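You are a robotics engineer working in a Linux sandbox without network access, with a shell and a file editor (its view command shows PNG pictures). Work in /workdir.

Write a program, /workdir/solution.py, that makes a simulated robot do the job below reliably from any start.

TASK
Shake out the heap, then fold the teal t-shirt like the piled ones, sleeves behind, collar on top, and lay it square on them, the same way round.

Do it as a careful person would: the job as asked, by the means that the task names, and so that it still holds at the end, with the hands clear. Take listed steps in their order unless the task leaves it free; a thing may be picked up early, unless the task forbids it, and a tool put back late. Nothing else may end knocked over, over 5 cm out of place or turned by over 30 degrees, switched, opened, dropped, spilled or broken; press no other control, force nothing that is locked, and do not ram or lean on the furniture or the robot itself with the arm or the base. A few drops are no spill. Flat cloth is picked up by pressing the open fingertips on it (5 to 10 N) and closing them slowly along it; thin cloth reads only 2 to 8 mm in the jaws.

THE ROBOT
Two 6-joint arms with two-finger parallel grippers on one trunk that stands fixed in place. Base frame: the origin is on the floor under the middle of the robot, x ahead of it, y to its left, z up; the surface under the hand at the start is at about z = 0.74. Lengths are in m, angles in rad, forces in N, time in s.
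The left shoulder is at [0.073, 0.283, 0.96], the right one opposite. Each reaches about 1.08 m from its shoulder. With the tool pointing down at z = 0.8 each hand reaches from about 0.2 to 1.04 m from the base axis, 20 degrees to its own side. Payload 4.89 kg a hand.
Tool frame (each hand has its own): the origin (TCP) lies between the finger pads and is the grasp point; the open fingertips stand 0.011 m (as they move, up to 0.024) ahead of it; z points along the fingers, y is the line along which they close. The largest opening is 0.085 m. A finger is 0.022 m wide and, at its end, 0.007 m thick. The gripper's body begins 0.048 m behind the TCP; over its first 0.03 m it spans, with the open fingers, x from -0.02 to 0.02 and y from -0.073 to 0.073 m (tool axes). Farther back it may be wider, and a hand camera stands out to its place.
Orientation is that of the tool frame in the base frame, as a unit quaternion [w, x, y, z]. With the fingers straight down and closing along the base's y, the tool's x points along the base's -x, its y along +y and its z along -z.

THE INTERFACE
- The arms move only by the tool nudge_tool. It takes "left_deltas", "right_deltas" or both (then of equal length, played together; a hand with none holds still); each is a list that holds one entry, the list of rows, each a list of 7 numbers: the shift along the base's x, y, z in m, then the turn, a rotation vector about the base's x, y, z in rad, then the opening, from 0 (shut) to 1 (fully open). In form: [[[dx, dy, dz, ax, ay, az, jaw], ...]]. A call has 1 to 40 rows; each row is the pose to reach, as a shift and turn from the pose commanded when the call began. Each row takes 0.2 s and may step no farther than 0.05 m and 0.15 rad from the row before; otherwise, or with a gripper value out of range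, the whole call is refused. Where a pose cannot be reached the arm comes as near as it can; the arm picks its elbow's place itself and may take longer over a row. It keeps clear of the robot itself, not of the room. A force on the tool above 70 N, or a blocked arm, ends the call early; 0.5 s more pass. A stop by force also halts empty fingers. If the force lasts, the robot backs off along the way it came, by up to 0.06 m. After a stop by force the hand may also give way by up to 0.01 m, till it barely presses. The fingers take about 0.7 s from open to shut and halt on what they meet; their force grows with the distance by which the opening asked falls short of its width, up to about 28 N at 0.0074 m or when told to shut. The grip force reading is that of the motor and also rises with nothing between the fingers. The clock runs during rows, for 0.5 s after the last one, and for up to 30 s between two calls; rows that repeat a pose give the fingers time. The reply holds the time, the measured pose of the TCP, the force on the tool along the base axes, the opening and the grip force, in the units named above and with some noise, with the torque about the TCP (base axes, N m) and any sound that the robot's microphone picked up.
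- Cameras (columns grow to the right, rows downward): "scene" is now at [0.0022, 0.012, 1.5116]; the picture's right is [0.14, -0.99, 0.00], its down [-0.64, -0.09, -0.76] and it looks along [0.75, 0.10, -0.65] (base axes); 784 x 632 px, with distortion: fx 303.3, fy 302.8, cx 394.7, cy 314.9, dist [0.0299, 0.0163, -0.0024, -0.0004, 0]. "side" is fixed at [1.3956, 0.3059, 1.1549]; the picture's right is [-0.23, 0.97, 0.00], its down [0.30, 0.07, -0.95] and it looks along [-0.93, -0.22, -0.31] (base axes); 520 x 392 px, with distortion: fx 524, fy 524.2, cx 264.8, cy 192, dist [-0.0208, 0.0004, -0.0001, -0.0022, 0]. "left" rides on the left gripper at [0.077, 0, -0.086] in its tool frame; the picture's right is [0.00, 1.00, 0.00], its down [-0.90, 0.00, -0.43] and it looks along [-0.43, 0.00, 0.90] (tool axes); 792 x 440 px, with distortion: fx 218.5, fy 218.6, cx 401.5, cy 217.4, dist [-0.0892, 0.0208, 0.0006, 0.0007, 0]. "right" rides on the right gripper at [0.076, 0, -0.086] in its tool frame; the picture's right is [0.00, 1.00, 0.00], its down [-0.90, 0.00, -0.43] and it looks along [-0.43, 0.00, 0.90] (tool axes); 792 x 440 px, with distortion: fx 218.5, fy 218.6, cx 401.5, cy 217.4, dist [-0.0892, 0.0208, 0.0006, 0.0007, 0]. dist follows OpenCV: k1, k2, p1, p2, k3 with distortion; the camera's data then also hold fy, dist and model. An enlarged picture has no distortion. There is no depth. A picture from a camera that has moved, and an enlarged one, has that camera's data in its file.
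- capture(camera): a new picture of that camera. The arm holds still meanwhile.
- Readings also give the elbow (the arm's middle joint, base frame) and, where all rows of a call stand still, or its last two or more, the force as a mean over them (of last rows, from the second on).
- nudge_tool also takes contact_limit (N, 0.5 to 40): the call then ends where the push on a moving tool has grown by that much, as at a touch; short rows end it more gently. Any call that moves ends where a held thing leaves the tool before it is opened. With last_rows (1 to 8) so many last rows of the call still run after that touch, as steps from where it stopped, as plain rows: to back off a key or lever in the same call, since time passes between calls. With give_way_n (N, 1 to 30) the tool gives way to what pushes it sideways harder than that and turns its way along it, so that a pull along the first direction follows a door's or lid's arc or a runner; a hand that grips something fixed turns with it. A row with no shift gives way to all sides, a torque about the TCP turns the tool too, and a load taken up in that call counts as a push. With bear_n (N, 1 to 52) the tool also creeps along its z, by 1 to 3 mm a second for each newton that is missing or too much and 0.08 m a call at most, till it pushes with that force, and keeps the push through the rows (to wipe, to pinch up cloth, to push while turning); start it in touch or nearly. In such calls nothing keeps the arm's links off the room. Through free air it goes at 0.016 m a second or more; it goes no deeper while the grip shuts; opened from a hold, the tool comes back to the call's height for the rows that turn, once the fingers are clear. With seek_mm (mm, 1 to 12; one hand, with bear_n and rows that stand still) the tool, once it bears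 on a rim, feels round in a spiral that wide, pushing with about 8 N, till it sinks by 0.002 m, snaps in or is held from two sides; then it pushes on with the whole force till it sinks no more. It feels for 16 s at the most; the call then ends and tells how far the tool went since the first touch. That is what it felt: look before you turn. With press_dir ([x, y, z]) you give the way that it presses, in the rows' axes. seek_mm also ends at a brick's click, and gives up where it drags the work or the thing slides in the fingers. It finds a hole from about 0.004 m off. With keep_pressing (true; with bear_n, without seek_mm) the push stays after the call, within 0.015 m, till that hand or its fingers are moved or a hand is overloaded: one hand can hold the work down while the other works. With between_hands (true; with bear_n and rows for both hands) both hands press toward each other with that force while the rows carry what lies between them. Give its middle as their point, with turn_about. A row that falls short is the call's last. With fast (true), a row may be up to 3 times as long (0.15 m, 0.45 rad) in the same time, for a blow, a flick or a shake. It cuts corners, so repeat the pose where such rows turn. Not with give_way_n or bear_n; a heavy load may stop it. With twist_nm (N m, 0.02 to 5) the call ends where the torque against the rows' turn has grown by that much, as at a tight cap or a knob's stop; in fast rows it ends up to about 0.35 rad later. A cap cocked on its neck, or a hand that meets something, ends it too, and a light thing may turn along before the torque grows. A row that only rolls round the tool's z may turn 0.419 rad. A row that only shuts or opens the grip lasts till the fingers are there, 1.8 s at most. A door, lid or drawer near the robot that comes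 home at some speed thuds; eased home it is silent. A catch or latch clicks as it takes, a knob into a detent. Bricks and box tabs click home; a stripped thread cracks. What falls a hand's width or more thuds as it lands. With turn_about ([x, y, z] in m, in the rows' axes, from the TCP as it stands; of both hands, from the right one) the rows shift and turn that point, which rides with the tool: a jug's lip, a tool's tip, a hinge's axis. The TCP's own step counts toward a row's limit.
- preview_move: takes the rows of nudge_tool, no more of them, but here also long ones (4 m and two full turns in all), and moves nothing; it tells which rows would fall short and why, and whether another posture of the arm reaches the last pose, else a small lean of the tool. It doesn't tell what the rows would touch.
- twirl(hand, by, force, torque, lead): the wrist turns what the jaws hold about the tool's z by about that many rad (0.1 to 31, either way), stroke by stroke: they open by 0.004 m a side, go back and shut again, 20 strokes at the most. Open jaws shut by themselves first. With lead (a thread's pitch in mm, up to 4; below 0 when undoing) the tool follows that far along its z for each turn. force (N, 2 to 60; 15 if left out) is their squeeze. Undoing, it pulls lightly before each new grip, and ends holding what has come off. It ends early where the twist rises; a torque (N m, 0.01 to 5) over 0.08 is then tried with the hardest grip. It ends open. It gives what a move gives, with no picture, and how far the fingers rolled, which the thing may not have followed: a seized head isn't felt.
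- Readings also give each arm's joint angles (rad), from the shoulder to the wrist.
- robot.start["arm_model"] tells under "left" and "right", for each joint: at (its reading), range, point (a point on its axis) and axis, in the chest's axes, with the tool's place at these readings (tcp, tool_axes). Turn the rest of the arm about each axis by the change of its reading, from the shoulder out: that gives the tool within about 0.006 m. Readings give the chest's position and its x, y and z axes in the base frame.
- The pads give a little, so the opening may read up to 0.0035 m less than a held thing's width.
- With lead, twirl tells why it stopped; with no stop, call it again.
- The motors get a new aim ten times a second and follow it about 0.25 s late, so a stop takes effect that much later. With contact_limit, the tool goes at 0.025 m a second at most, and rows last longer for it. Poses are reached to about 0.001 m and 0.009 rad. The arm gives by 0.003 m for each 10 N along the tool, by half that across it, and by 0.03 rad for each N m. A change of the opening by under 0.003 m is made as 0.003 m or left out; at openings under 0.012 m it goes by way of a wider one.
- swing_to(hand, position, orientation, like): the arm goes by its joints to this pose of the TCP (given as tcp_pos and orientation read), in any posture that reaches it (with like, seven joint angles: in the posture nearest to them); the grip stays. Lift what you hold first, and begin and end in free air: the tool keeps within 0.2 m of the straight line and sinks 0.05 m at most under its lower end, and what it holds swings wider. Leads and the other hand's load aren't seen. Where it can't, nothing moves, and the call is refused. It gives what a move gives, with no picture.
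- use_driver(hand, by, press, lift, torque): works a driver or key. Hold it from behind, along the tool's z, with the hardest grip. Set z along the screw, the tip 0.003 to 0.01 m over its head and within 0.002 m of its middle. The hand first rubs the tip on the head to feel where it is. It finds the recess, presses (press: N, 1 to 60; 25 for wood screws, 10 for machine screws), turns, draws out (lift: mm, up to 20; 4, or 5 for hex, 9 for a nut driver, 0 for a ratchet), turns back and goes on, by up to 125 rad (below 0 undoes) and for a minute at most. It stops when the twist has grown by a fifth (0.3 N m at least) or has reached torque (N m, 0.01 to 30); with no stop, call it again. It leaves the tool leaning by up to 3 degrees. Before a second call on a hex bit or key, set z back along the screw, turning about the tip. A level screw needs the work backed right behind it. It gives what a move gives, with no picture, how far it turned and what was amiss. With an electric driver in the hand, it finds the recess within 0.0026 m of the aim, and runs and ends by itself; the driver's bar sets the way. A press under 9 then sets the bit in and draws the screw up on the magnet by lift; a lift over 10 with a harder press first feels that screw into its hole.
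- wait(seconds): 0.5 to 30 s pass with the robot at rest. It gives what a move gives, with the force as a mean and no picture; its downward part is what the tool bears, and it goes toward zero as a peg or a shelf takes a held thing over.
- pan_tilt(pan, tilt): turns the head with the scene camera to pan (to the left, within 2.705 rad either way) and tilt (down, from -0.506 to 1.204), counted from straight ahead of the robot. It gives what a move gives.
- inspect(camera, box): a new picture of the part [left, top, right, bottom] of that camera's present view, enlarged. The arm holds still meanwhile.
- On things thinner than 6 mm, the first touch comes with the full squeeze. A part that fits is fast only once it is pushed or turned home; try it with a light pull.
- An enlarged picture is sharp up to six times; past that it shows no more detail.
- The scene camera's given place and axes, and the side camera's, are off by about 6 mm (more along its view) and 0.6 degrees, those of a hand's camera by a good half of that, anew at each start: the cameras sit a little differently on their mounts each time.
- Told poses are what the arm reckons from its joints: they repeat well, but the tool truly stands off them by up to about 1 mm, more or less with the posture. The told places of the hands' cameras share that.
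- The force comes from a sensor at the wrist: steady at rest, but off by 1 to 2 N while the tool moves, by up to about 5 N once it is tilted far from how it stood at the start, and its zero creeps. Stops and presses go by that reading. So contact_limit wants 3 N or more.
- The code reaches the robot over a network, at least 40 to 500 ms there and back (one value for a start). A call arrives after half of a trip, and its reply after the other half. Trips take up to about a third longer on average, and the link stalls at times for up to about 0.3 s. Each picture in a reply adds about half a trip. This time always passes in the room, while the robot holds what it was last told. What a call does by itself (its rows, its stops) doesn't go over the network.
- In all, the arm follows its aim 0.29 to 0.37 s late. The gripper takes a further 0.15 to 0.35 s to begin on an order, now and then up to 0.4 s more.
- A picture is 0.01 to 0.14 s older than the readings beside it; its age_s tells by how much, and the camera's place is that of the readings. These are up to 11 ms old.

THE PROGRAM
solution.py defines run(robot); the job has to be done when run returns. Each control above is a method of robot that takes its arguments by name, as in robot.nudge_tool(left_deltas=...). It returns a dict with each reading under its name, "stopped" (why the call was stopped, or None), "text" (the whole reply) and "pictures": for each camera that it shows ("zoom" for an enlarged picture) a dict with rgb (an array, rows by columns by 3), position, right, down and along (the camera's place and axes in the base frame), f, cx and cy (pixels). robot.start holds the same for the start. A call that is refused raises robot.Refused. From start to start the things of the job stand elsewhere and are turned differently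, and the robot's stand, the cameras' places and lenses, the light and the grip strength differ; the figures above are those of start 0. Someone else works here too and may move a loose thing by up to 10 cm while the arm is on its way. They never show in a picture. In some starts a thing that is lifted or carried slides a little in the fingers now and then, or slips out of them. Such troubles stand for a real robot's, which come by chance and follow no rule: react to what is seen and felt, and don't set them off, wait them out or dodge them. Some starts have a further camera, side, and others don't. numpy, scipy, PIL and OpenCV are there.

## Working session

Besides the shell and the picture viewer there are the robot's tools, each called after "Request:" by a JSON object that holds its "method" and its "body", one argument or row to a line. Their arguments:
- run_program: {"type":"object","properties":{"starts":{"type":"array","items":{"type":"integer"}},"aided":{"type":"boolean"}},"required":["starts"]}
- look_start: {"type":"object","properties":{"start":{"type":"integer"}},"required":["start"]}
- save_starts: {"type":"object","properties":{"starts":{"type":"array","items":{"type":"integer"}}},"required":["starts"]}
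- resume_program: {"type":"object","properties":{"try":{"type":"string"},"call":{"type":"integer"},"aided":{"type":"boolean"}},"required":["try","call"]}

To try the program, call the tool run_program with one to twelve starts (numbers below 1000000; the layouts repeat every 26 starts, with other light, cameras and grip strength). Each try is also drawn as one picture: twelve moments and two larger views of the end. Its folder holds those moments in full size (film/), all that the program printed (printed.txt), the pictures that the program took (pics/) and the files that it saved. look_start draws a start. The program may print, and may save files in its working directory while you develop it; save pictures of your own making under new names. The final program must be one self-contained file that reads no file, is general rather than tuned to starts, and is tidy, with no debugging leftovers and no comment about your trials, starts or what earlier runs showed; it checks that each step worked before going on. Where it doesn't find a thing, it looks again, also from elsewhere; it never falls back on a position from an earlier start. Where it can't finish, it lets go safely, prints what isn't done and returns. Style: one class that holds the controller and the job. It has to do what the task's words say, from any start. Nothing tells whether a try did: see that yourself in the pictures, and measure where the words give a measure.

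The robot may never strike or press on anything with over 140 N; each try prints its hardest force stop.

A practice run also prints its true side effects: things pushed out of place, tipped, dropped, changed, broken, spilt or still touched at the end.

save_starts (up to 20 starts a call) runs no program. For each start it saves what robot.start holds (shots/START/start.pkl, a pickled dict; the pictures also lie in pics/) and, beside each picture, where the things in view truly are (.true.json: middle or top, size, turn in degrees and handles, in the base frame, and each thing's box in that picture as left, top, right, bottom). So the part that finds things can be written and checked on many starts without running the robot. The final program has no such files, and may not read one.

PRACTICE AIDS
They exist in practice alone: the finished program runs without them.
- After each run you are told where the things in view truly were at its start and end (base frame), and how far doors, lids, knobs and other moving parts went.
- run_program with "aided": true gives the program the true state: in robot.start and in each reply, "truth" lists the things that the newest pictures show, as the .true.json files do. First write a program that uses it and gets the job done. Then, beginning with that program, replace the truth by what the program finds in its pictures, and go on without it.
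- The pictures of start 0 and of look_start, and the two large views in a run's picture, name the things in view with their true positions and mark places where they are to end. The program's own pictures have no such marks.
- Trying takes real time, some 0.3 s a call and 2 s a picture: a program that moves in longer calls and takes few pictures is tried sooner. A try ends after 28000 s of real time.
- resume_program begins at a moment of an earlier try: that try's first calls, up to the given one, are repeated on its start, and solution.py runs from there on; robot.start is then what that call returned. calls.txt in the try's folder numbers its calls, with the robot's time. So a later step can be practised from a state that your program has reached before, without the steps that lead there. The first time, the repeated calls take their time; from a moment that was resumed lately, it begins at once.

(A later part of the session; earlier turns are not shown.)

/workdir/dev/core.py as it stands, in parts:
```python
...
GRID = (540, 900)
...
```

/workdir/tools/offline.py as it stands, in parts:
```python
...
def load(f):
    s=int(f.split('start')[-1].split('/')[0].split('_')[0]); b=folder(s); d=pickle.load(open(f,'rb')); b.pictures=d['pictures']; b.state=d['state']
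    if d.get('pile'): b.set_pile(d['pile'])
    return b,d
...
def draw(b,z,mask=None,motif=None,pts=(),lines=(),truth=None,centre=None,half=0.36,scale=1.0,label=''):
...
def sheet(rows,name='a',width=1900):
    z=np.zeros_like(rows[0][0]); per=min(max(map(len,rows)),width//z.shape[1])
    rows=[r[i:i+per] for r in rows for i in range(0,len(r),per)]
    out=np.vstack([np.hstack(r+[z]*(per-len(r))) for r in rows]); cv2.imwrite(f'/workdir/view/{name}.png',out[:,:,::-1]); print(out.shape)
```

```bash
cd /workdir; cat dev/dbg.py; cat solution.py; cat tools/synth.py; cat tools/all4.sh; ls runs | tr '\n' ' '; diff dev/core_011.py dev/core_013.py
```

```text
import time, json, pickle, sys, traceback
import core
from core import *
class Dbg(ShirtFolder):
    """Development logging."""
    def log(self,*a):
        with open('log.txt','a') as f: print(*a,file=f)
    def call(self,name,**k):
        t=time.time(); cpu=time.process_time()-getattr(self,'cpu',0)
        try: r=super().call(name,**k)
        except self.robot.Refused as e:
            self.log('  REFUSED',name,e); raise
        self.cpu=time.process_time()
        self.ncall=getattr(self,'ncall',0)+1
        if r.get('truth'): self.truth=r['truth']
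        if 'left_tcp_pos' in r:
            n=len((k.get('left_deltas') or k.get('right_deltas') or [[]])[0])
            opt={a:b for a,b in k.items() if 'deltas' not in a and a!='fast' and name!='swing_to'}
            self.log(f"  [{self.ncall}] {name[:5]} n={n} {opt or ''} cpu {cpu:.1f} real {time.time()-t:.0f} t={r['clock']}",' | '.join(f"{h[0]} {np.round(r[h+'_tcp_pos'],3).tolist()} w{r[h+'_grip_width']} F{np.round(r[h+'_contact_force']).astype(int).tolist()}" for h in HANDS))
            for l in r['text'].split('\n'):
                if l and not any(l.startswith(x) for x in('left_','right_','clock','chest','head','left joints','right joints')): self.log('      !',l[:250])
        return r
    def shirt_truth(self):
        for t in getattr(self,'truth',None) or self.robot.start.get('truth',[]):
            if t['name']=='teal t-shirt': return t
    def note(self,name=None,mask=None,pts=(),motif=None,lines=(),text=None,cameras=(),z=None):
        np.set_printoptions(precision=3,suppress=True,linewidth=300,legacy='1.25')
        if text is not None:
            if isinstance(text,dict): text={k:(np.round(np.asarray(v,float),3).tolist() if not isinstance(v,dict) else {a:np.round(b,3).tolist() for a,b in v.items()}) for k,v in text.items()}
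            self.log(name or '',str(text).replace('\n','').replace('array',''))
        if name is None: return
        self.nshow=getattr(self,'nshow',0)+1
        for c in cameras:
            if c in self.robot.start['pictures'] or c=='scene':
                cv2.imwrite(f'c{self.nshow:02d}_{name}_{c}.png',self.call('capture',camera=c)['pictures'][c]['rgb'][:,:,::-1])
        t=self.shirt_truth()
        if t: self.log('   truth',name,'open',t['lies_open'],t['own_corners'],t['neck'],'top',t['top_z'],'corners',t['corners'])
        pickle.dump(dict(name=name,pictures=self.pictures,truth=getattr(self,'truth',None),state={k:v for k,v in self.state.items() if k!='pictures'},jaw=self.jaw,pile=self.pile,
             mask=None if mask is None else np.packbits(mask),motif=None if motif is None else np.packbits(motif),pts=pts,lines=lines,z=z or (self.pile['z'] if name=='pile' else 0.744)),open(f'd{self.nshow:02d}_{name}.pkl','wb'))
        if name=='pile': np.savez_compressed('table.npz',table=self.table.astype(np.float16),clutter=self.clutter)
    last=''
    def measure_pile(self,*a):
        super().measure_pile(*a); self.note('pile',lines=[self.outline_of(self.pile)],text=self.pile)
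        self.log('   truth pile',[(t['centre'],t['yaw']) for t in getattr(self,'truth',None) or [] if t['name'].startswith('folded')])
    def find_shirt(self):
        r=super().find_shirt()
        if r and sys._getframe(1).f_code.co_name=='draw_out': self.note('line',r[0],[],r[1])
        return r
    def grab_heap(self,mask):
        self.note('heap',mask); return super().grab_heap(mask)
    def fit(self,mask,motif):
        f=super().fit(mask,motif); c=self.free_corners(mask,f,0.08)
        self.note('fit'+self.last,mask,[p[0] for p in c.values()],motif,lines=[f['origin']+OUTLINE@f['axes']],text=dict(f,clean={k[0][0]+str(k[1]):v[1] for k,v in c.items()})); self.last=''
        return f
    def as_strip(self,mask,motif):
        s=super().as_strip(mask,motif)
        if s:
            n=getattr(self,'held_side',1); e=lambda side:side*np.polyval(s['edges'][side],[s['collar']-0.04,0,s['hem']+0.02])
            self.note('strip'+self.last,mask,[],motif,text=dict(s,near=e(n),far=e(-n),width_error=self.width_error),cameras=('side',)); self.last=''
        return s
    def on_pile(self,strip):
        r=super().on_pile(strip)
        self.note('end',cameras=('side',),z=self.pile['top']+0.012,lines=[self.outline_of(self.pile)],text=r or 'none')
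        self.log('   truth pile',[(t['centre'],t['yaw']) for t in getattr(self,'truth',None) or [] if t['name'].startswith('folded')])
        return r
    def plan_hold(self,*a,**k):
        r=super().plan_hold(*a,**k)
        if not hasattr(self,'helds'): self.helds={}
        for c,p,h in r: self.helds[id(p)]=(p,h)
        return r
    def spread(self,poses,*a):
        held=self.helds[id(poses)][1]; self.last='-sp'+('' if self.as_held(held,MIDDLE)[0]>0 else 'A'); self.log('SPREAD',self.last,held); return super().spread(poses,*a)
    def fold_sides(self,poses,*a):
        held=self.helds[id(poses)][1]; self.held_side=-int(np.sign(held['left'][0])); self.last='-side'+('' if self.as_held(held,MIDDLE)[0]>0 else 'A'); self.log('SIDEFOLD',self.last,held,poses); return super().fold_sides(poses,*a)
    def open_diagonal(self):
        self.last='-dg'; self.log('DIAG',round(norm(self.pose('left')[:2]-self.pose('right')[:2]),3)); return super().open_diagonal()
    def stack(self,strip,plan):
        self.log('STACK span',round(norm(plan[0]['left'][:2]-plan[0]['right'][:2]),3),'gap',round(self.gap_on(plan[1],plan[0]),3)); return super().stack(strip,plan)
    def recover(self,e):
        self.note(text=('trouble',e))
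        if not isinstance(e,RuntimeError): self.log(traceback.format_exc())
        return super().recover(e)
    def unfold(self,hand,length=0.55):
        self.log('UNFOLD',hand,length); return super().unfold(hand,length)
    def pinch(self,poses):
        super().pinch(poses)
        if not all(self.holds(h) for h in poses): self.log('MISSED',poses)
def which_start(robot):
    import os
    return int(os.getcwd().split('start')[-1].split('_')[0].split('/')[0])
class Proxy:
    def __init__(s,robot,start): s.r=robot; s.start=start
    def __getattr__(s,n): return getattr(s.r,n)
def resumed(cls,robot,folder,dump):
    """A controller in the state of an earlier try's dump."""
    import glob
    n=int(folder.split('start')[-1].split('_')[0]); base=pickle.load(open(f'/workdir/shots/{n%26}/start.pkl','rb'))
    b=cls(Proxy(robot,base)); d=pickle.load(open(glob.glob(f'/workdir/runs/{folder}/d{dump:02d}_*.pkl')[0],'rb'))
    t=np.load(f'/workdir/runs/{folder}/table.npz'); b.table=t['table'].astype(float); b.clutter=t['clutter']
    b.set_pile(dict(dict(mark=d['pile']['middle']),**d['pile'])); b.pictures=d['pictures']; b.jaw=d['jaw']; b.truth=d['truth']; b.grabs=3; b.opened=1
    b.state=robot.start if 'left_tcp_pos' in robot.start else d['state']
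    if d['mask'] is not None: b.find_shirt()
    return b
def run_number():
    import os
    return int(os.path.basename(os.getcwd()).split('_')[0])
import sys
sys.path.insert(0, '/workdir/dev')
from dbg import *
class Exp(Dbg):
    nvar = 0
    forced = False
    def hem_grip(self, mask, fit, corner, side):
        D = (0.035, 0.06)[self.nvar % 2]
        rim = self.rim(mask)
        ring = rim[np.abs(norm(rim - corner) - D) < CELL]
        place = ring[np.argmax(ring @ fit["axes"][1])]
        along = unit(place - corner)
        inward = across(along) * np.sign(across(along) @ (self.spot - corner))
        return place + 0.013 * inward, angle_of(along), (HEM + [-0.013, D]) * [side, 1]
    def spread(self, *plan):
        self.log('VAR', (0.035, 0.06)[self.nvar % 2]); self.nvar += 1
        return super().spread(*plan)
    def is_square(self, lie):
        ok = super().is_square(lie); self.log('SQUARE', ok)
        if not self.forced:
            self.forced = True
            return False
        return ok
    def stack(self, strip, plan):
        done = super().stack(strip, plan); self.log('RESULT', done)
        if done and not os.environ.get('EXP'):
            axes = axes_at(self.pile['turn'])
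            xy = self.pile['middle'] + (-0.085, 0) @ axes
            hand = min(HANDS, key=lambda h: norm(xy - self.arms[h]['base'][:2]))
            pose = self.pinch_pose(hand, xy, self.pile['turn'] + np.pi / 2, 1.0, 0.0, self.pile['top'] - self.table_z + 0.02)[1]
            if pose is not None:
                self.move(*self.transit({hand: self.raised(pose, 0.08), OTHER[hand]: self.aside(OTHER[hand], pose)}), ({hand: pose}, 0.2))
                self.move(({hand: self.pose(hand)}, 0.1, 8), bear_n=10.0)
                self.move(({hand: self.raised(pose, 0.1)}, 0.2))
                self.log('PRESSED'); self.on_pile(strip)
            if self.state['clock'] < 215:
                self.take_off_pile(); return False
        return done
import os
def run(robot):
    try:
        d = Exp(robot); d.nvar = which_start(robot)
        core.TIME_ALLOWED = 310
        d.run()
    except Exception:
        open('log.txt', 'a').write(traceback.format_exc()); print(traceback.format_exc()[-600:])
"""Runs the stages on ideal cloth shapes; reports reach and clearance along all paths."""
from offline import *
from mock import Mock
import traceback, core
sys.path.insert(0,'/workdir')
Base=ShirtFolder
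if os.environ.get('EXP'):
    import solution; Base=solution.Exp
def rigid(src,dst):
    a=angle_of(dst[1]-dst[0])-angle_of(src[1]-src[0]); R=axes_at(a)
    return lambda p:(np.asarray(p)-src.mean(0))@R+dst.mean(0)
VASE=np.array([(-0.018,-0.095),(0.018,-0.095),(0.04,-0.16),(0.04,-0.215),(-0.04,-0.215),(-0.04,-0.16)])
class S(Base):
    stage='heap'
    def log(s,*a): pass
    def note(s,*a,**k): pass
    def call(s,*a,**k): return ShirtFolder.call(s,*a,**k)
    def photo(s,c): return None
    def track_pile(s): pass
    def restart(s,*a): s.a=a; return super().restart(*a)
    def unfold(s,h,length=0.55):
        if length==0.55:
            a=s.a; p=s.pose(h)[:2]; c=min(a[2].items(),key=lambda kv:norm(kv[1][0]-p)); (kind,side)=c[0]
            s.out.append('CORNER'+h[0]+kind[0]); s.BACK=h!=('left' if (side>0)==(s.vase is not None) else 'right'); s.FLIP=1 if (h=='left')==(kind=='hem') else -1
        elif length>0.4: s.out.append('EDGE'); s.stage='heap'; s.BACK=False
        return super().unfold(h,length)
    def measure_pile(s,*a): s.look(s.pile['middle'],apart=0.13,height=0.3)
    def on_pile(s,strip): s.look(s.pile['middle'],apart=0.13,height=0.33); s.nlay=getattr(s,'nlay',0)+1; s.out.append('on'); return dict(shift=np.zeros(2),jut=np.zeros((2,2)),sticking_out=0.1*(s.nlay<=int(os.environ.get('BAD',0))),aside=np.zeros(2),fold=-0.11)
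    def recover(s,e): s.out.append('TROUBLE '+str(sys.exc_info()[1])); raise KeyError
    def route(s,legs,start=None):
        if sys._getframe(1).f_code.co_name!='move': return super().route(legs,start)
        paths=super().route(legs); n=max(map(len,paths.values()))
        sp=min(s.solve(h,p)[0] for h,ps in paths.items() for p in ps); cl=min(s.clearance({h:paths[h][k] for h in paths}) for k in range(n))
        f=sys._getframe(2); f=f.f_back if f.f_code.co_name in('put_down',) else f
        if sp<-0.012 or cl<0.012: s.out.append(f'<<{f.f_code.co_name} reach {sp:.3f} clear {cl:.3f} L{sys._getframe(2).f_lineno}>>')
        return paths
    def find_shirt(s):
        mo=np.zeros(GRID,bool)
        if s.stage=='heap': m=norm(s.cells-s.heap)<0.09
        elif s.stage=='line': m=s.fill(s.line); s.drawn.append(([s.line],(120,120,120)))
        else: m=np.any([s.fill(p) for p in s.polys],0); mo=s.fill(s.vase) if s.vase is not None else mo; s.drawn.append((s.polys,s.col))
        s.spot=s.cells[m].mean(0); return m,mo
    def look(s,spot,hands=HANDS,*a,**k):
        if len(hands)==1:
            p=s.pose(OTHER[hands[0]])[:2]; d=unit(spot-p); l=0.3 if s.stage=='heap' else 0.55; s.stage='line'
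            s.line=np.array([p+across(d)*0.02,p+d*(l-0.1)+across(d)*0.06,p+d*l,p+d*(l-0.1)-across(d)*0.06,p-across(d)*0.02])
        super().look(spot,hands,*a,**k)
    def put_down(s,legs,*a):
        s.end=np.array([legs[-1][0][h][:2] for h in HANDS if h in legs[-1][0]]); super().put_down(legs,*a)
    def open_diagonal(s):
        r=super().open_diagonal(); s.stage='flat'; s.out.append('diag'); s.col=(255,0,255)
        for m in(1,-1):
            O=OUTLINE*[m,1]; src=np.array([HEM*[-m,1]+[m*0.018,0.018],SLEEVE*[m,1]-[m*0.02,0.01]]); H=s.end[::s.FLIP]; T=rigid(src,H); P=T(O)
            n=across(unit(s.end[0]-s.end[1]))
            if (T(SLEEVE*[-m,1])-H[0])@n>0: break
        side=(P-H[0])@n; s.polys=[P-np.minimum(side,0)[:,None]*n,P-2*np.minimum(side,0)[:,None]*n]
        s.vase=None if s.BACK else T(VASE); return r
    def put(s,held,poly):
        T=rigid(np.array([held[h] for h in HANDS]),s.end); s.polys=[T(poly)]; s.vase=T(VASE)
    def plan_hold(s,*a,**k):
        r=super().plan_hold(*a,**k)
        for c,p,h in r: s.helds[id(p)]=(p,h)
        return r
    def spread(s,poses,*a):
        held=s.helds[id(poses)][1]; super().spread(poses,*a); k=np.sign(held['left'][0]); s.put(held,np.c_[k*np.minimum(k*OUTLINE[:,0],0.195),OUTLINE[:,1]]); s.out.append('spread'+'A'*int(s.as_held(held,MIDDLE)[0]<0)); s.col=(0,0,255)
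    def fold_sides(s,poses,*a):
        held=s.helds[id(poses)][1]; super().fold_sides(poses,*a); w=HALF_STRIP; s.put(held,[(w,-0.017),(0.05,0.01),(-0.05,0.01),(-w,-0.017),(-w,-0.45),(w,-0.45)]); s.out.append('side'+'A'*int(s.as_held(held,MIDDLE)[0]<0)); s.col=(255,255,0)
    def stack(s,*a):
        p=a[1]; s.out.append('lay %.3f gap %.3f'%(norm(p[0]['left'][:2]-p[0]['right'][:2]),s.gap_on(p[1],p[0]))); return super().stack(*a)
S.BACK=bool(os.environ.get('BACK')); S.FLIP=-1 if os.environ.get('FLIP') else 1
if __name__=='__main__':
  ims=[]; core.TIME_ALLOWED=400
  for n in map(int,sys.argv[1:] or range(26)):
    b=folder(n,S); b.robot=Mock(n); b.troubles=(RuntimeError,Mock.Refused); b.heap=b.spot=L[n]['heap']; b.out=[]; b.drawn=[]; b.helds={}; t0=time.time()
    try: b.run()
    except KeyError: pass
    except Exception: traceback.print_exc()
    print(n,round(b.state['clock']),f'cpu{time.time()-t0:.0f}',' '.join(b.out)[:700],flush=True)
    im=np.full((*GRID,3),40,np.uint8); im[b.table>0]=(190,160,120); im[b.off_pile<0]=(40,130,120)
    for polys,col in b.drawn: cv2.polylines(im,[np.round(b.to_cell(p)[:,::-1]).astype(np.int32) for p in polys],True,col,3)
    im=cv2.resize(np.ascontiguousarray(im[440::-1,800:100:-1]),None,fx=0.45,fy=0.45,interpolation=cv2.INTER_AREA); cv2.putText(im,str(n),(3,15),0,.6,(255,255,255),2); ims.append(im)
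  sheet([ims],os.environ.get('OUT','a'))
S="${@:-1 5 6 11 17 23}"
(OUT=a python synth.py $S; FLIP=1 OUT=b python synth.py $S) | grep -v "^The t-shirt" > /tmp/s1.txt 2>&1 &
(BACK=1 OUT=c python synth.py $S; BACK=1 FLIP=1 OUT=d python synth.py $S) | grep -v "^The t-shirt" > /tmp/s2.txt 2>&1; wait; cat /tmp/s1.txt /tmp/s2.txt
python -c "
import cv2,numpy as np; cv2.imwrite('../view/a.png',np.vstack([cv2.imread(f'../view/{n}.png') for n in 'abcd']))"
003_start19 003_start2 004_start12 004_start13 004_start19 004_start2 004_start22 004_start3 005_start0 005_start1 005_start12 005_start13 005_start19 005_start2 005_start20 005_start22 005_start23 005_start3 005_start5 005_start9 006_start12 006_start14 006_start15 006_start18 006_start19 006_start20 006_start21 006_start22 006_start24 006_start25 006_start7 006_start8 007_start0 007_start10 007_start13 007_start17 007_start2 007_start20 007_start22 007_start23 007_start35 007_start5 007_start6 007_start9 008_start0 008_start10 008_start11 008_start13 008_start17 008_start2 008_start20 008_start23 008_start35 008_start5 008_start6 008_start9 009_start0 010_start0 011_start0 012_start1067 012_start108 012_start137 012_start2008 012_start257 012_start26016 012_start3137 012_start393 012_start52038 012_start57 012_start7809 012_start89 013_start1323 013_start15614 013_start210 013_start2600 013_start266 013_start305 013_start411 013_start4161 013_start529 013_start78011 013_start797 013_start9365 41c41
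< truncated lines 241-305 >
...h, jaw in ((0.022, CORNER_JAW), (0.034, 0.5), (0.046, 0.7)):
>             pose = self.rim_pose(hand, mask, place, level, depth, jaw)
>             if pose is not None:
>                 self.pinch({hand: pose})
>                 if self.holds(hand):
>                     return
>         raise RuntimeError("the cloth could not be pinched")
772a786
>         self.check_grip(HANDS)
838c852,853
<             found = {h: self.pinch_pose(h, *grip[h][:2], jaw, slack, level, end - start, -SIDE[h] * splay) for h in HANDS}
---
>             swivel = {h: self.bearing(h, self.pile["middle"]) - self.bearing(h, grip[h][0]) if line else 0.0 for h in HANDS}
>             found = {h: self.pinch_pose(h, *grip[h][:2], jaw, slack, level, end - start - swivel[h], -SIDE[h] * splay) for h in HANDS}
907,908c922,923
<     def pinch_corner(self, mask, fit, corners):
<         """Pinches a corner to unfold the shirt from; by choice the clean tip of a sleeve.
---
>     def restart(self, mask, fit, corners):
>         """Unfolds the shirt anew, by turns from a corner and from the middle of a long side, which opens folds.
910c925
<         The hand is chosen so that the print comes up and the collar lies to a side where there is room to fold.
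---
>         A sleeve is preferred, and a hand such that the print comes up and the collar lies where there is room to fold.
912,917c927
<         rim = self.rim(mask)[::4]
<         shares = np.array([self.cloth_share(mask, p, 0.05) for p in rim])
<         tips = shares == ndimage.minimum_filter1d(shares, 13, mode="wrap")
<         places = [(p, 5 + 10 * abs(share - 0.25), None, None) for p, share in zip(rim[tips], shares[tips])]
<         places += [(p, 4 * (1 - clean) + 1.5 * (kind == "hem"), kind, "left" if (side > 0) == fit["front"] else "right")
<                    for (kind, side), (p, clean) in corners.items()]
---
>         self.restarts += 1
919,921c929,932
<         for corner, doubt, kind, suited in places:
<             for hand in HANDS:
<                 cost, pose = self.pinch_pose(hand, *self.corner_grip(mask, corner), CORNER_JAW, 1.5)
---
>         for hand in HANDS:
>             base = self.arms[hand]["base"][:2]
>             options += [(20 + 100 * norm(place - self.spot) + 3 * norm(place - base), hand, place, 0.45) for place in self.rim(mask)[::6]]
>             for (kind, side), (place, clean) in corners.items() if self.restarts % 2 else ():
923,938c934,945
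<                 cramped = 4 * (not self.strip_sites(1, collar_hand)) + self.dead_ends[collar_hand] if kind else 2
<                 if pose is not None:
<                     options.append((cost + doubt + cramped + 2 * (hand != suited) + self.chance.random(), hand, pose))
<         if not options:
<             return self.pinch_middle(self.spot, 0.0)
<         hand, pose = self.cheapest(options)
<         self.pinch({hand: pose})
<         return hand
< 
<     def pinch_middle(self, xy, level):
<         options = [(*self.pinch_pose(hand, xy, 0.0, CORNER_JAW, 1.5, level), hand) for hand in HANDS]
<         pose, hand = self.cheapest(options)
<         if pose is None:
<             raise RuntimeError("the shirt is out of reach")
<         self.pinch({hand: pose})
<         return hand
---
>                 cramped = 4 * (not self.strip_sites(1, collar_hand)) + self.dead_ends[collar_hand]
>                 face_down = (hand == "left") != ((side > 0) == fit["front"])
>                 options.append((4 * (1 - clean) + 2.5 * (kind == "hem") + cramped + 2 * face_down, hand, place, 0.55))
>         self.unfold_from(mask, options)
> 
>     def unfold_from(self, mask, options, level=0.0):
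>         """Unfolds the shirt by the cheapest of some options (cost, hand, place on the rim, length that will hang) in reach."""
>         for _, hand, place, length in sorted(options, key=lambda option: option[0] + self.chance.random()):
>             if self.rim_pose(hand, mask, place, level) is not None:
>                 self.pinch_rim(hand, mask, place, level)
>                 return self.unfold(hand, length)
>         raise RuntimeError("the shirt is out of reach")
941c948
<         """Shakes the shirt from one hand and draws it out along the table; the other hand pinches its far end.
---
>         """Shakes the shirt from one hand, draws it out along the table and pinches its far end; gives the hands that hold it.
943c950
<         Tells whether the two grips are far enough apart to be opposite corners; if not, the first hand lets go.
---
>         The first hand keeps its hold only if the two grips are far enough apart to be opposite corners.
963,967c970,972
<         xy, closing = self.corner_grip(shirt[0], points[np.argmax(norm(points - place))])
<         pose = self.pinch_pose(other, xy, closing, CORNER_JAW, 1.5)[1]
<         if pose is None:
<             raise RuntimeError("the shirt's end is out of reach")
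<         opposite = length > 0.5 and norm(xy - place) > 0.45
---
>         end = points[np.argmax(norm(points - place))]
>         taker = hand if self.rim_pose(other, shirt[0], end) is None else other
>         opposite = taker == other and length > 0.5 and norm(end - place) > 0.47
970,971c975,976
<         self.pinch({other: pose})
<         return opposite
---
>         self.pinch_rim(taker, shirt[0], end)
>         return HANDS if opposite else [taker]
991c996,997
<             if self.draw_out(hand, length):
---
>             hands = self.draw_out(hand, length)
>             if len(hands) == 2:
993c999
<             hand, length = OTHER[hand], 0.55
---
>             hand, length = hands[0], 0.55
999a1006,1008
>     def hem_grip(self, mask, fit, corner, side):
>         return (*self.corner_grip(mask, corner), (HEM + [-0.016, 0.016]) * [side, 1])
> 
1008c1017
<                     hem = (*self.corner_grip(mask, corner), (HEM + [-0.016, 0.016]) * [np.sign(shoulder[2][0]), 1])
---
>                     hem = self.hem_grip(mask, fit, corner, np.sign(shoulder[2][0]))
1038c1047
<             start = far - FLING * (way > 0)
---
>             start = max(far - FLING, -FLING if way > 0 else -0.05)
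1042,1047c1051,1052
<             legs += [(top, 0.3), *self.shake(top, 2), ({}, 0.5, 3)]
<             if way > 0:
<                 legs += [(at(far, depth + 0.08), 0.74), (at(0.3 * far, 0.17), 0.74)]
<             else:
<                 legs += [(at(far, depth + 0.03), 0.4), (at(0.1, 0.12), 0.4)]
<             legs.append((self.pair(place, 0.035, line), 0.3))
---
>             legs += [(top, 0.3), *self.shake(top, 2), ({}, 0.5, 3), (at(far, depth + 0.08), 0.74, 2), (at(0.3 * far, 0.17), 0.74),
>                      (self.pair(place, 0.035, line), 0.3)]
1070c1075
<             line = np.clip(HALF_STRIP, edge - REFOLD_MOST, edge - 0.008)
---
>             line = np.clip(HALF_STRIP, edge - 0.025, edge - 0.008)
1089,1091c1094
<             strip = dict(mark=middle, axes=axes_at(turn + SIDE[collar_hand] * np.pi / 2), collar=TOP_HALF,
<                          edges={s: np.array([0, s * HALF_STRIP]) for s in (1, -1)})
<             return margin > -0.01 and self.plan_half_fold(strip, HALF_SPANS[1], 0.015)
---
>             return margin > -0.01 and self.plan_lay(middle, turn + SIDE[collar_hand] * np.pi / 2, HALF_SPANS[:1], 0.015)
1116c1119
<             legs += [(top, 0.3), *self.shake(top, 1, 0.04), ({}, 0.5, SETTLE), (self.pair(place + far * ahead, width, slanted), 0.18),
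---
>             legs += [(top, 0.3), *self.shake(top, 1, 0.04), ({}, 0.5, 7), (self.pair(place + far * ahead, width, slanted), 0.18),
1122c1125
<         self.folded = True
---
>         self.folded, self.restarts = True, 1
1134,1135c1137,1138
<     def plan_half_fold(self, strip, half_span, gap):
<         """Pinches across the middle of the strip, lifts it so that it hangs in half, and lays it on the pile collar first."""
---
>     def plan_half_fold(self, strip):
>         """Pinches across the middle of the strip."""
1138,1140c1141,1145
<         facing = angle_of(strip["axes"][0] + strip["axes"][1] * centre[0])
<         grips = [(strip["mark"] + (along, np.polyval(centre, along) + s * half_span) @ strip["axes"],
<                   facing, (-s * half_span, MIDDLE[1])) for s in (1, -1)]
---
>         return self.plan_lay(strip["mark"] + (along, np.polyval(centre, along)) @ strip["axes"],
>                              angle_of(strip["axes"][0] + strip["axes"][1] * centre[0]))
> 
>     def plan_lay(self, middle, facing, spans=HALF_SPANS, gap=0.003, level=0.004):
>         """Lifts the shirt by a line across it, so that it hangs in half, and lays it on the pile collar first."""
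1142,1145c1147,1154
<         for cost, poses, held in self.plan_hold(grips, FOLD_JAW, level=0.004, line=self.line_on_pile, gap=gap):
<             legs = self.lay_legs(poses, self.line_on_pile(held))
<             if self.gap_on(legs, poses) > gap:
<                 options.append((cost, poses, legs, self.pile["middle"]))
---
>         for span in spans:
>             grips = [(middle + s * span * across(heading(facing)), facing, (-s * span, MIDDLE[1])) for s in (1, -1)]
>             for cost, poses, held in self.plan_hold(grips, FOLD_JAW, level=level, line=self.line_on_pile, gap=gap):
>                 legs = self.lay_legs(poses, self.line_on_pile(held))
>                 if self.gap_on(legs, poses) > gap:
>                     options.append((cost, poses, legs, self.pile["middle"]))
>             if options:
>                 break
1151c1160
<         fold = self.pile["middle"] - collar * (TOP_HALF / 2 - 0.028)
---
>         fold = self.pile["middle"] - collar * (TOP_HALF / 2 - 0.023)
1160c1169
<         legs = self.lift_both(poses, fold + start * collar, top + TOP_HALF + 0.06, line, 0.35, TOP_HALF + 0.11)
---
>         legs = self.lift_both(poses, fold + start * collar, top + TOP_HALF + 0.06, line, 0.15, top + TOP_HALF + 0.07)
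1162c1171
<         legs.append((at(start, TOP_HALF + 0.06), 0.2, 4))
---
>         legs.append((at(start, TOP_HALF + 0.06), 0.2, 12))
1171,1173c1180,1182
<         allowed = 0.02 + 0.002 * self.packets
<         return max(np.abs(lie["shift"]).max(), lie["jut"].max(), lie["jut"].sum(0).max() - 0.006,
<                    lie["sticking_out"], abs(lie["print_aside"])) < allowed
---
>         allowed = min(0.02 + 0.0015 * self.packets, 0.025)
>         return max(np.abs(lie["shift"]).max(), lie["jut"].max(), lie["jut"].sum(0).max() - 0.004,
>                    lie["sticking_out"] + 0.005, np.abs(lie["aside"]).max() - 0.002) < allowed
1176,1180c1185,1194
<         """Folds the strip in half onto the pile and checks how it lies; takes it off again if it does not lie well."""
<         self.carry(*plan)
<         lie = self.on_pile(strip)
<         if lie and self.is_square(lie):
<             return True
---
>         """Folds the strip in half onto the pile and checks how it lies; lays it again if need be, else takes it off."""
>         for again in (True, False):
>             self.carry(*plan)
>             lie = self.on_pile(strip)
>             if lie and self.is_square(lie):
>                 return True
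>             plan = again and lie and self.plan_lay(self.pile["middle"] + (lie["fold"] + 0.014, lie["shift"][1]) @ axes_at(self.pile["turn"]),
>                                                    self.pile["turn"], gap=0.01, level=self.pile["top"] - self.table_z + 0.014)
>             if not plan:
>                 break
1182c1196
<         self.take_off_pile(0.095)
---
>         self.take_off_pile()
1185,1187c1199,1203
<     def take_off_pile(self, toward_collar):
<         xy = self.pile["middle"] + toward_collar * heading(self.pile["turn"])
<         self.unfold(self.pinch_middle(xy, self.pile["top"] - self.table_z + 0.008), 0.5)
---
>     def take_off_pile(self):
>         """Takes the shirt off the pile by its fold, off the middle so that a sleeve falls out."""
>         places = [self.pile["middle"] + (-self.pile["length"] / 2, aside) @ axes_at(self.pile["turn"]) for aside in (-0.05, 0.05)]
>         options = [(5 * norm(place - self.arms[hand]["base"][:2]), hand, place, 0.42) for hand in HANDS for place in places]
>         self.unfold_from(self.off_pile < 0, options, self.pile["top"] - self.table_z + 0.012)
1195c1211
<             self.take_off_pile(self.chance.uniform(-0.08, 0.08))
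---
>             self.take_off_pile()
1205c1221
<                 plan = next(filter(None, (self.plan_half_fold(strip, span, 0.003) for span in HALF_SPANS)), None)
---
>                 plan = self.plan_half_fold(strip)
1216,1217c1232,1234
<         known = fit["explained"] > 0.48 and fit["outside"] < 0.12 and not strip
<         corners = self.free_corners(mask, fit) if known else {}
---
>         whole_print = fit["print_aside"] is not None
>         known = not strip and fit["outside"] < 0.12 and (fit["explained"] > 0.48 and fit["open"] > 0.54 or whole_print and fit["open"] > 0.6)
>         corners = self.free_corners(mask, fit, 0.08) if known else {}
1219,1220c1236,1237
<         flat = fit["front"] and fit["open"] > 0.72 and self.opened > (0.82 if self.spreads < 2 else 0.75)
<         fold = flat and self.plan_side_fold(mask, fit, corners)
---
>         flat = known and whole_print and fit["open"] > 0.72 and self.opened > (0.82 if self.spreads < 2 else 0.75)
>         fold = flat and self.plan_side_fold(mask, fit, self.free_corners(mask, fit, 0.045))
1227c1244
<             self.unfold(self.pinch_corner(mask, fit, corners))
---
>             self.restart(mask, fit, corners)
1230,1231c1247,1248
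<     def recover(self):
<         """Goes on with a hand that still carries the shirt; else lets go."""
---
>     def recover(self, trouble):
>         """Goes on with a hand that still carries the shirt and had no part in the trouble; else lets go."""
1233c1250
<             if self.holds(hand) and self.pose(hand)[2] > self.table_z + 0.15:
---
>             if self.holds(hand) and self.pose(hand)[2] > self.table_z + 0.15 and f"{hand} hand" not in str(trouble):
1252c1269
<                 self.recover()
---
>                 self.recover(error)
```

```bash
cd /workdir/tools; python3 story.py 012; python3 story.py 013; cat show.py t_diag.py offline.py; cat ../runs/012_start57/printed.txt | tail -20; ls ../runs/012_start57
```

```text
57 L5 [71]D.498 (.63) SP (.74) SP (.77) SIDE <[166, 218] o-15> SIDEA <[155, 147] o-18> (.39) [171]D.474 (.54b) [204]D.462 (.47) [234]D.464 (.55) [308]D.481 t328

89 L11 [48]D.47 (.58) SP (.67) [115]D.473 (.55b) [145]D.512 (.57b) [187]D.492 (.65) SP (.87) SIDE <[188, 185] o5> [238]STACK !!row 9 (left hand): left the tool!! t321

108 L4 [50]D.473 (.69) SP (.92) SIDE <[179, 184] o12> [106]STACK !!the left hand holds no cloth!! (.34b) t322

137 L7 [46]D.474 (.71) SP (.92) SIDE <[176, 184] o11> SIDE <[197, 192] o-2> [118]STACK ==True !!the left hand holds no cloth!! [217]D.462 (.43b) [266]D.46 (.57b) [295]D.457 t310

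257 L23 !!('trouble', RuntimeError("the shirt's end is out of reach"))!! (.17b) [82]D.462 (.59b) SPA (.67) [137]D.468 (.46b) [172]D.52 (.59) SP (.84) SIDE <[189, 184] o-1> [223]STACK ==True t258

393 L3 [48]D.481 (.74b) [78]D.486 (.64) SP (.86) SIDE <[190, 195] o-5> [130]STACK ==True [204]D.461 (.37b) (.26b) [366]D.455 t385

1067 L1 !!the left hand holds no cloth!! (.39b) [82]D.532 (.63) SP (.84) SIDE <[197, 189] o11> [137]STACK ==True [197]D.46 (.55b) SPA (.90b) SP (.96) SIDE <[183, 186] o-7> [265]STACK ==True t286

2008 L6 [49]D.492 (.63) SP (.87) SP (.87) SIDE <[183, 201] o9> [120]STACK ==True [180]D.499 (.61b) SPA (.86) SIDE <[191, 185] o-16> SIDE <[207, 206] o-1> [265]STACK ==True t292

3137 L17 [42]D.49 (.70) SP (.78) SP (.79) [114]D.5 (.61b) SPA (.74) [170]D.511 (.63b) SPA (.72) [228]D.47 (.38b) !!row 7 (left hand): left the tool!! [260]D.599 (.30b) [292]D.492 t309

7809 L9 [58]D.489 (.56b) [98]D.476 (.55b) SPA (.89b) SP (.92) SIDEA <[182, 184] o8> [181]STACK ==True t206

26016 L16 [52]D.473 (.65b) [88]D.486 (.31b) [125]D.482 (.61b) SPA (.65) [181]D.473 (.60b) SPA (.87) SIDE <[185, 172] o7> SIDEA <[142, 218] o5> (.47) !!row 4 (left hand): left the tool!! (.48) !!the left hand holds no cloth!! t322

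52038 L12 [61]D.468 (.66) SP (.84) SIDE <[185, 190] o5> [123]STACK [201]D.492 ==False (.37b) [234]D.451 (.50b) [273]D.46 (.44b) [316]D.454 t336

210 L2 H [51]D.47 (.66) SP (.82) SIDE <[185, 187] o0> [110]STACK sqF sqF P [189]D.503 !!row 4 (right hand): left the tool!! C [209]D.499 (.62b) SPA (.62) SPA (.65) E [308]D.486 t324

266 L6 H [50]D.451 (.66) SP (.86) SP (.72) SPA (.85) SIDE <[182, 181] o17> SIDE <[198, 211] o-18> (.55) E [191]D.46 !!row 25 (left hand): left the tool!! (.41b) E (.32b) E [352]D.461 t369

305 L19 H [54]D.453 (.72b) C [94]D.452 (.68b) E [153]D.512 (.66) SP (.68) SP (.70) SP (.71) C [238]D.511 (.69) SP !!row 29 (left hand): left the tool!! (.77) SPA (.92) SIDE t322

411 L21 H [50]D.5 (.70) SP (.91) SIDEA <[175, 177] o-10> SIDEA <[174, 187] o-2> (.48) E [167]D.467 (.68) SP (.89) SIDEA <[186, 186] o-11> [225]STACK sqF sqT ==True t281

529 L9 H [59]D.476 (.63) SP (.90) SIDE <[185, 182] o-10> [129]STACK sqT sqT ==True P [252]D.478 (.45b) E [325]D.487 t345

797 L17 H [43]D.493 !!the left hand holds no cloth!! (.33) E [95]D.452 (.68b) E [156]D.456 (.42b) E [202]D.46 (.59) SP (.66) E [263]D.472 (.57b) C [295]D.48 (.54b) E [343]D.486 t359

1323 L23 H [48]D.491 (.66b) SPA (.61) C [109]D.512 (.66b) SPA (.84) SIDE <[194, 160] o0> (.47) E [209]D.494 (.36b) E [280]D.478 (.60) E [327]D.491 t344

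2600 L0 H [54]D.491 (.67) SP (.85) SIDE <[193, 180] o0> [107]STACK sqF sqF P ==False (.36b) E [276]D.496 (.48b) E !!row 17 (right hand): left the tool!! t332

4161 L1 H [44]D.49 (.40b) E !!row 3 (left hand): left the tool!! (.40b) E [116]D.452 (.55) E [161]D.465 (.45b) E !!row 4 (left hand): left the tool!! (.36) E [279]D.481 (.63) SP (.80) SPA t334

9365 L5 H [66]D.496 (.38b) E [109]D.46 (.70b) E [152]D.464 (.61b) SPA (.69) SPA (.75) SPA (.79) !!row 1 (left hand): the arm was blocked (arm near the other arm)!! (.79) E [288]D.463 (.57b) C [317]D.478 t334

15614 L14 H [55]D.453 (.75b) C [90]D.474 (.74b) E [156]D.491 (.53b) E [206]D.455 (.59) E !!the left hand holds no cloth!! (.24b) E [300]D.452 (.38b) miss E [361]D.454 t379

78011 L11 H [51]D.483 !!the left hand holds no cloth!! (.32b) E [111]D.478 (.62b) E !!row 13 (left hand): left the tool!! miss miss miss !!the cloth could not be pinched!! miss miss miss !!the cloth could not be pinched!! miss miss miss !!the cloth could not be pinched!! miss miss miss !!the cloth could not be pinched!! t317

from offline import *
# show.py RUN starts... : top views of all dumped stages
run=sys.argv[1]; rows=[]
for s in sys.argv[2:]:
    ims=[]
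    for f in sorted(glob.glob(f'/workdir/runs/{run}_start{s}/d*.pkl')):
        n=f.split('_')[-1][:-4]
        if n in os.environ.get('SKIP','survey pile heap line').split(): continue
        b,d=load(f); un=lambda m:None if m is None else np.unpackbits(m)[:GRID[0]*GRID[1]].reshape(GRID)>0
        ims.append(draw(b,d['z'],un(d['mask']),un(d['motif']),d['pts'],d['lines'],d['truth'],label=f"{s} {os.path.basename(f)[:-4]} t{d['state']['clock']:.0f}",half=0.33 if n not in('end','pile','packet') else 0.165,scale=0.88 if n not in('end','pile','packet') else 1.76))
    if ims: rows.append(ims)
sheet(rows)
import sys,glob,re,numpy as np
rows=[]
for run in sys.argv[1:]:
  for d in sorted(glob.glob(f'/workdir/runs/{run}_start*')):
    L=open(d+'/log.txt').read().split('\n'); w=None; kind='H'
    for i,l in enumerate(L):
        if l.startswith('UNFOLD'): kind={'0.4':'H','0.55':'C','0.45':'E','0.42':'P'}[l.split()[2]]
        if ' w' in l and 'nudge' in l: w=list(map(float,re.findall(r' w([\d.]+)',l)))
        if l.startswith('DIAG'):
            res='?'
            for m in L[i+1:]:
                if 'trouble' in m: res='trouble'; break
                if 'truth fit' in m:
                    t=re.search(r'open ([\d.]+) (\[\[.*?\]\]) (\[.*?\])',m); c=np.array(eval(t[2]))[:,:2]
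                    D=lambda a,b:np.linalg.norm(c[a]-c[b])
                    res='open %s diag %.2f %.2f sleeves %.2f hem %.2f sides %.2f %.2f'%(t[1],D(0,3),D(1,2),D(2,3),D(0,1),D(0,2),D(1,3)); break
            rows.append((max(w),f"{d.split('/')[-1].replace('start',''):11} {kind} span {l.split()[1]:6} w {w[0]:.4f} {w[1]:.4f} {res}"))
            kind='?'
for r in sorted(rows): print(r[1])
import sys,pickle,glob,time,os; sys.path.insert(0,'/workdir/dev')
from core import *
np.set_printoptions(precision=3,suppress=True,linewidth=200,legacy='1.25')
L=pickle.load(open('/workdir/dev/layouts.pkl','rb'))
class R:
    class Refused(Exception): pass
def folder(s,cls=ShirtFolder):
    r=R(); r.start=pickle.load(open(f'/workdir/shots/{s%26}/start.pkl','rb')); b=cls(r); l=L[s%26]
    loc=b.cells@l['axes'].T; b.table=np.minimum(loc-l['limits'][:,0],l['limits'][:,1]-loc).min(-1); b.clutter=np.zeros(GRID,bool); b.clutter[-1,-1]=True
    b.set_pile(dict(middle=l['pile'],turn=l['yaw']+np.pi/2,width=0.21,length=0.235,z=0.773,top=0.781)); return b
def load(f):
    s=int(f.split('start')[-1].split('/')[0].split('_')[0]); b=folder(s); d=pickle.load(open(f,'rb')); b.pictures=d['pictures']; b.state=d['state']
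    if d.get('pile'): b.set_pile(d['pile'])
    return b,d
def mosaic(b,z):
    im=np.zeros((*GRID,3),np.uint8); best=np.full(GRID,9.)
    for c,p in b.pictures.items():
        col,seen=b.from_above(p,z); d=norm(b.cells-p['position'][:2])+(c=='scene'); take=seen&(d<best); im[take]=col[take].clip(0,255); best[take]=d[take]
    return (255*(im/255.)**0.8).astype(np.uint8)
def draw(b,z,mask=None,motif=None,pts=(),lines=(),truth=None,centre=None,half=0.36,scale=1.0,label=''):
    im=mosaic(b,z)
    if centre is None: centre=b.cells[mask].mean(0) if mask is not None else b.pile['middle'] if b.pile else np.array([0.65,0])
    n=int(2*half/CELL*scale); c=b.to_cell(centre)
    M=np.array([[-scale,0,n/2+scale*c[1]],[0,-scale,n/2+scale*c[0]]]); im=cv2.warpAffine(im,M,(n,n),flags=cv2.INTER_CUBIC)
    px=lambda p:np.round(b.to_cell(np.array(p))[...,::-1]@M[:,:2].T+M[:,2]).astype(np.int32)
    for m,col in((mask,(255,255,0)),(motif,(255,0,255))):
        if m is not None:
            for o in cv2.findContours(m.astype(np.uint8),cv2.RETR_LIST,cv2.CHAIN_APPROX_NONE)[0]: cv2.polylines(im,[px(o[:,0,::-1]*CELL+ORIGIN)],True,col,1)
    for l in lines: cv2.polylines(im,[px(l)],True,(255,60,60),1)
    for t in truth or []:
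        if t['name']=='teal t-shirt':
            for p,col in zip(t['own_corners']+[t['neck']],[(255,0,0),(255,120,0),(0,0,255),(0,160,255),(255,255,255)]): cv2.circle(im,tuple(px(p)),3,col,-1)
    for p in pts: cv2.drawMarker(im,tuple(px(p)),(0,255,0),cv2.MARKER_CROSS,10,2)
    cv2.putText(im,label,(3,13),0,.45,(255,255,255),1); return im
def sheet(rows,name='a',width=1900):
    z=np.zeros_like(rows[0][0]); per=min(max(map(len,rows)),width//z.shape[1])
    rows=[r[i:i+per] for r in rows for i in range(0,len(r),per)]
    out=np.vstack([np.hstack(r+[z]*(per-len(r))) for r in rows]); cv2.imwrite(f'/workdir/view/{name}.png',out[:,:,::-1]); print(out.shape)
Not done: the t-shirt does not lie folded on the pile (the time is up).
c09_strip-side_side.png
c10_strip-sideA_side.png
calls.txt
d01_pile.pkl
d02_heap.pkl
d03_line.pkl
d04_line.pkl
d05_line.pkl
d06_fit-dg.pkl
d07_fit-sp.pkl
d08_fit-sp.pkl
d09_strip-side.pkl
d10_strip-sideA.pkl
d11_fit.pkl
d12_line.pkl
d13_fit-dg.pkl
d14_line.pkl
d15_fit-dg.pkl
d16_line.pkl
d17_fit-dg.pkl
d18_line.pkl
d19_line.pkl
d20_line.pkl
film
film.png
log.txt
pics
printed.txt
solution.py
table.npz
```

```bash
cd /workdir/tools; cat > t_states.py <<'E'
from offline import *
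# t_states.py kind run... : all dumps of one kind
kind=sys.argv[1]; ims=[]
for run in sys.argv[2:]:
    for f in sorted(glob.glob(f'/workdir/runs/{run}_start*/d*_{kind}.pkl')):
        b,d=load(f); un=lambda m:None if m is None else np.unpackbits(m)[:GRID[0]*GRID[1]].reshape(GRID)>0
        ims.append(draw(b,d['z'],None,None,d['pts'],d['lines'],d['truth'],centre=b.cells[un(d['mask'])].mean(0),label=f"{f.split('start')[1].split('/')[0]} {os.path.basename(f)[:3]}",half=0.33,scale=0.88))
sheet([ims])
E
python3 t_states.py fit-dg 012
```

```text
(1160, 1856, 3)
```

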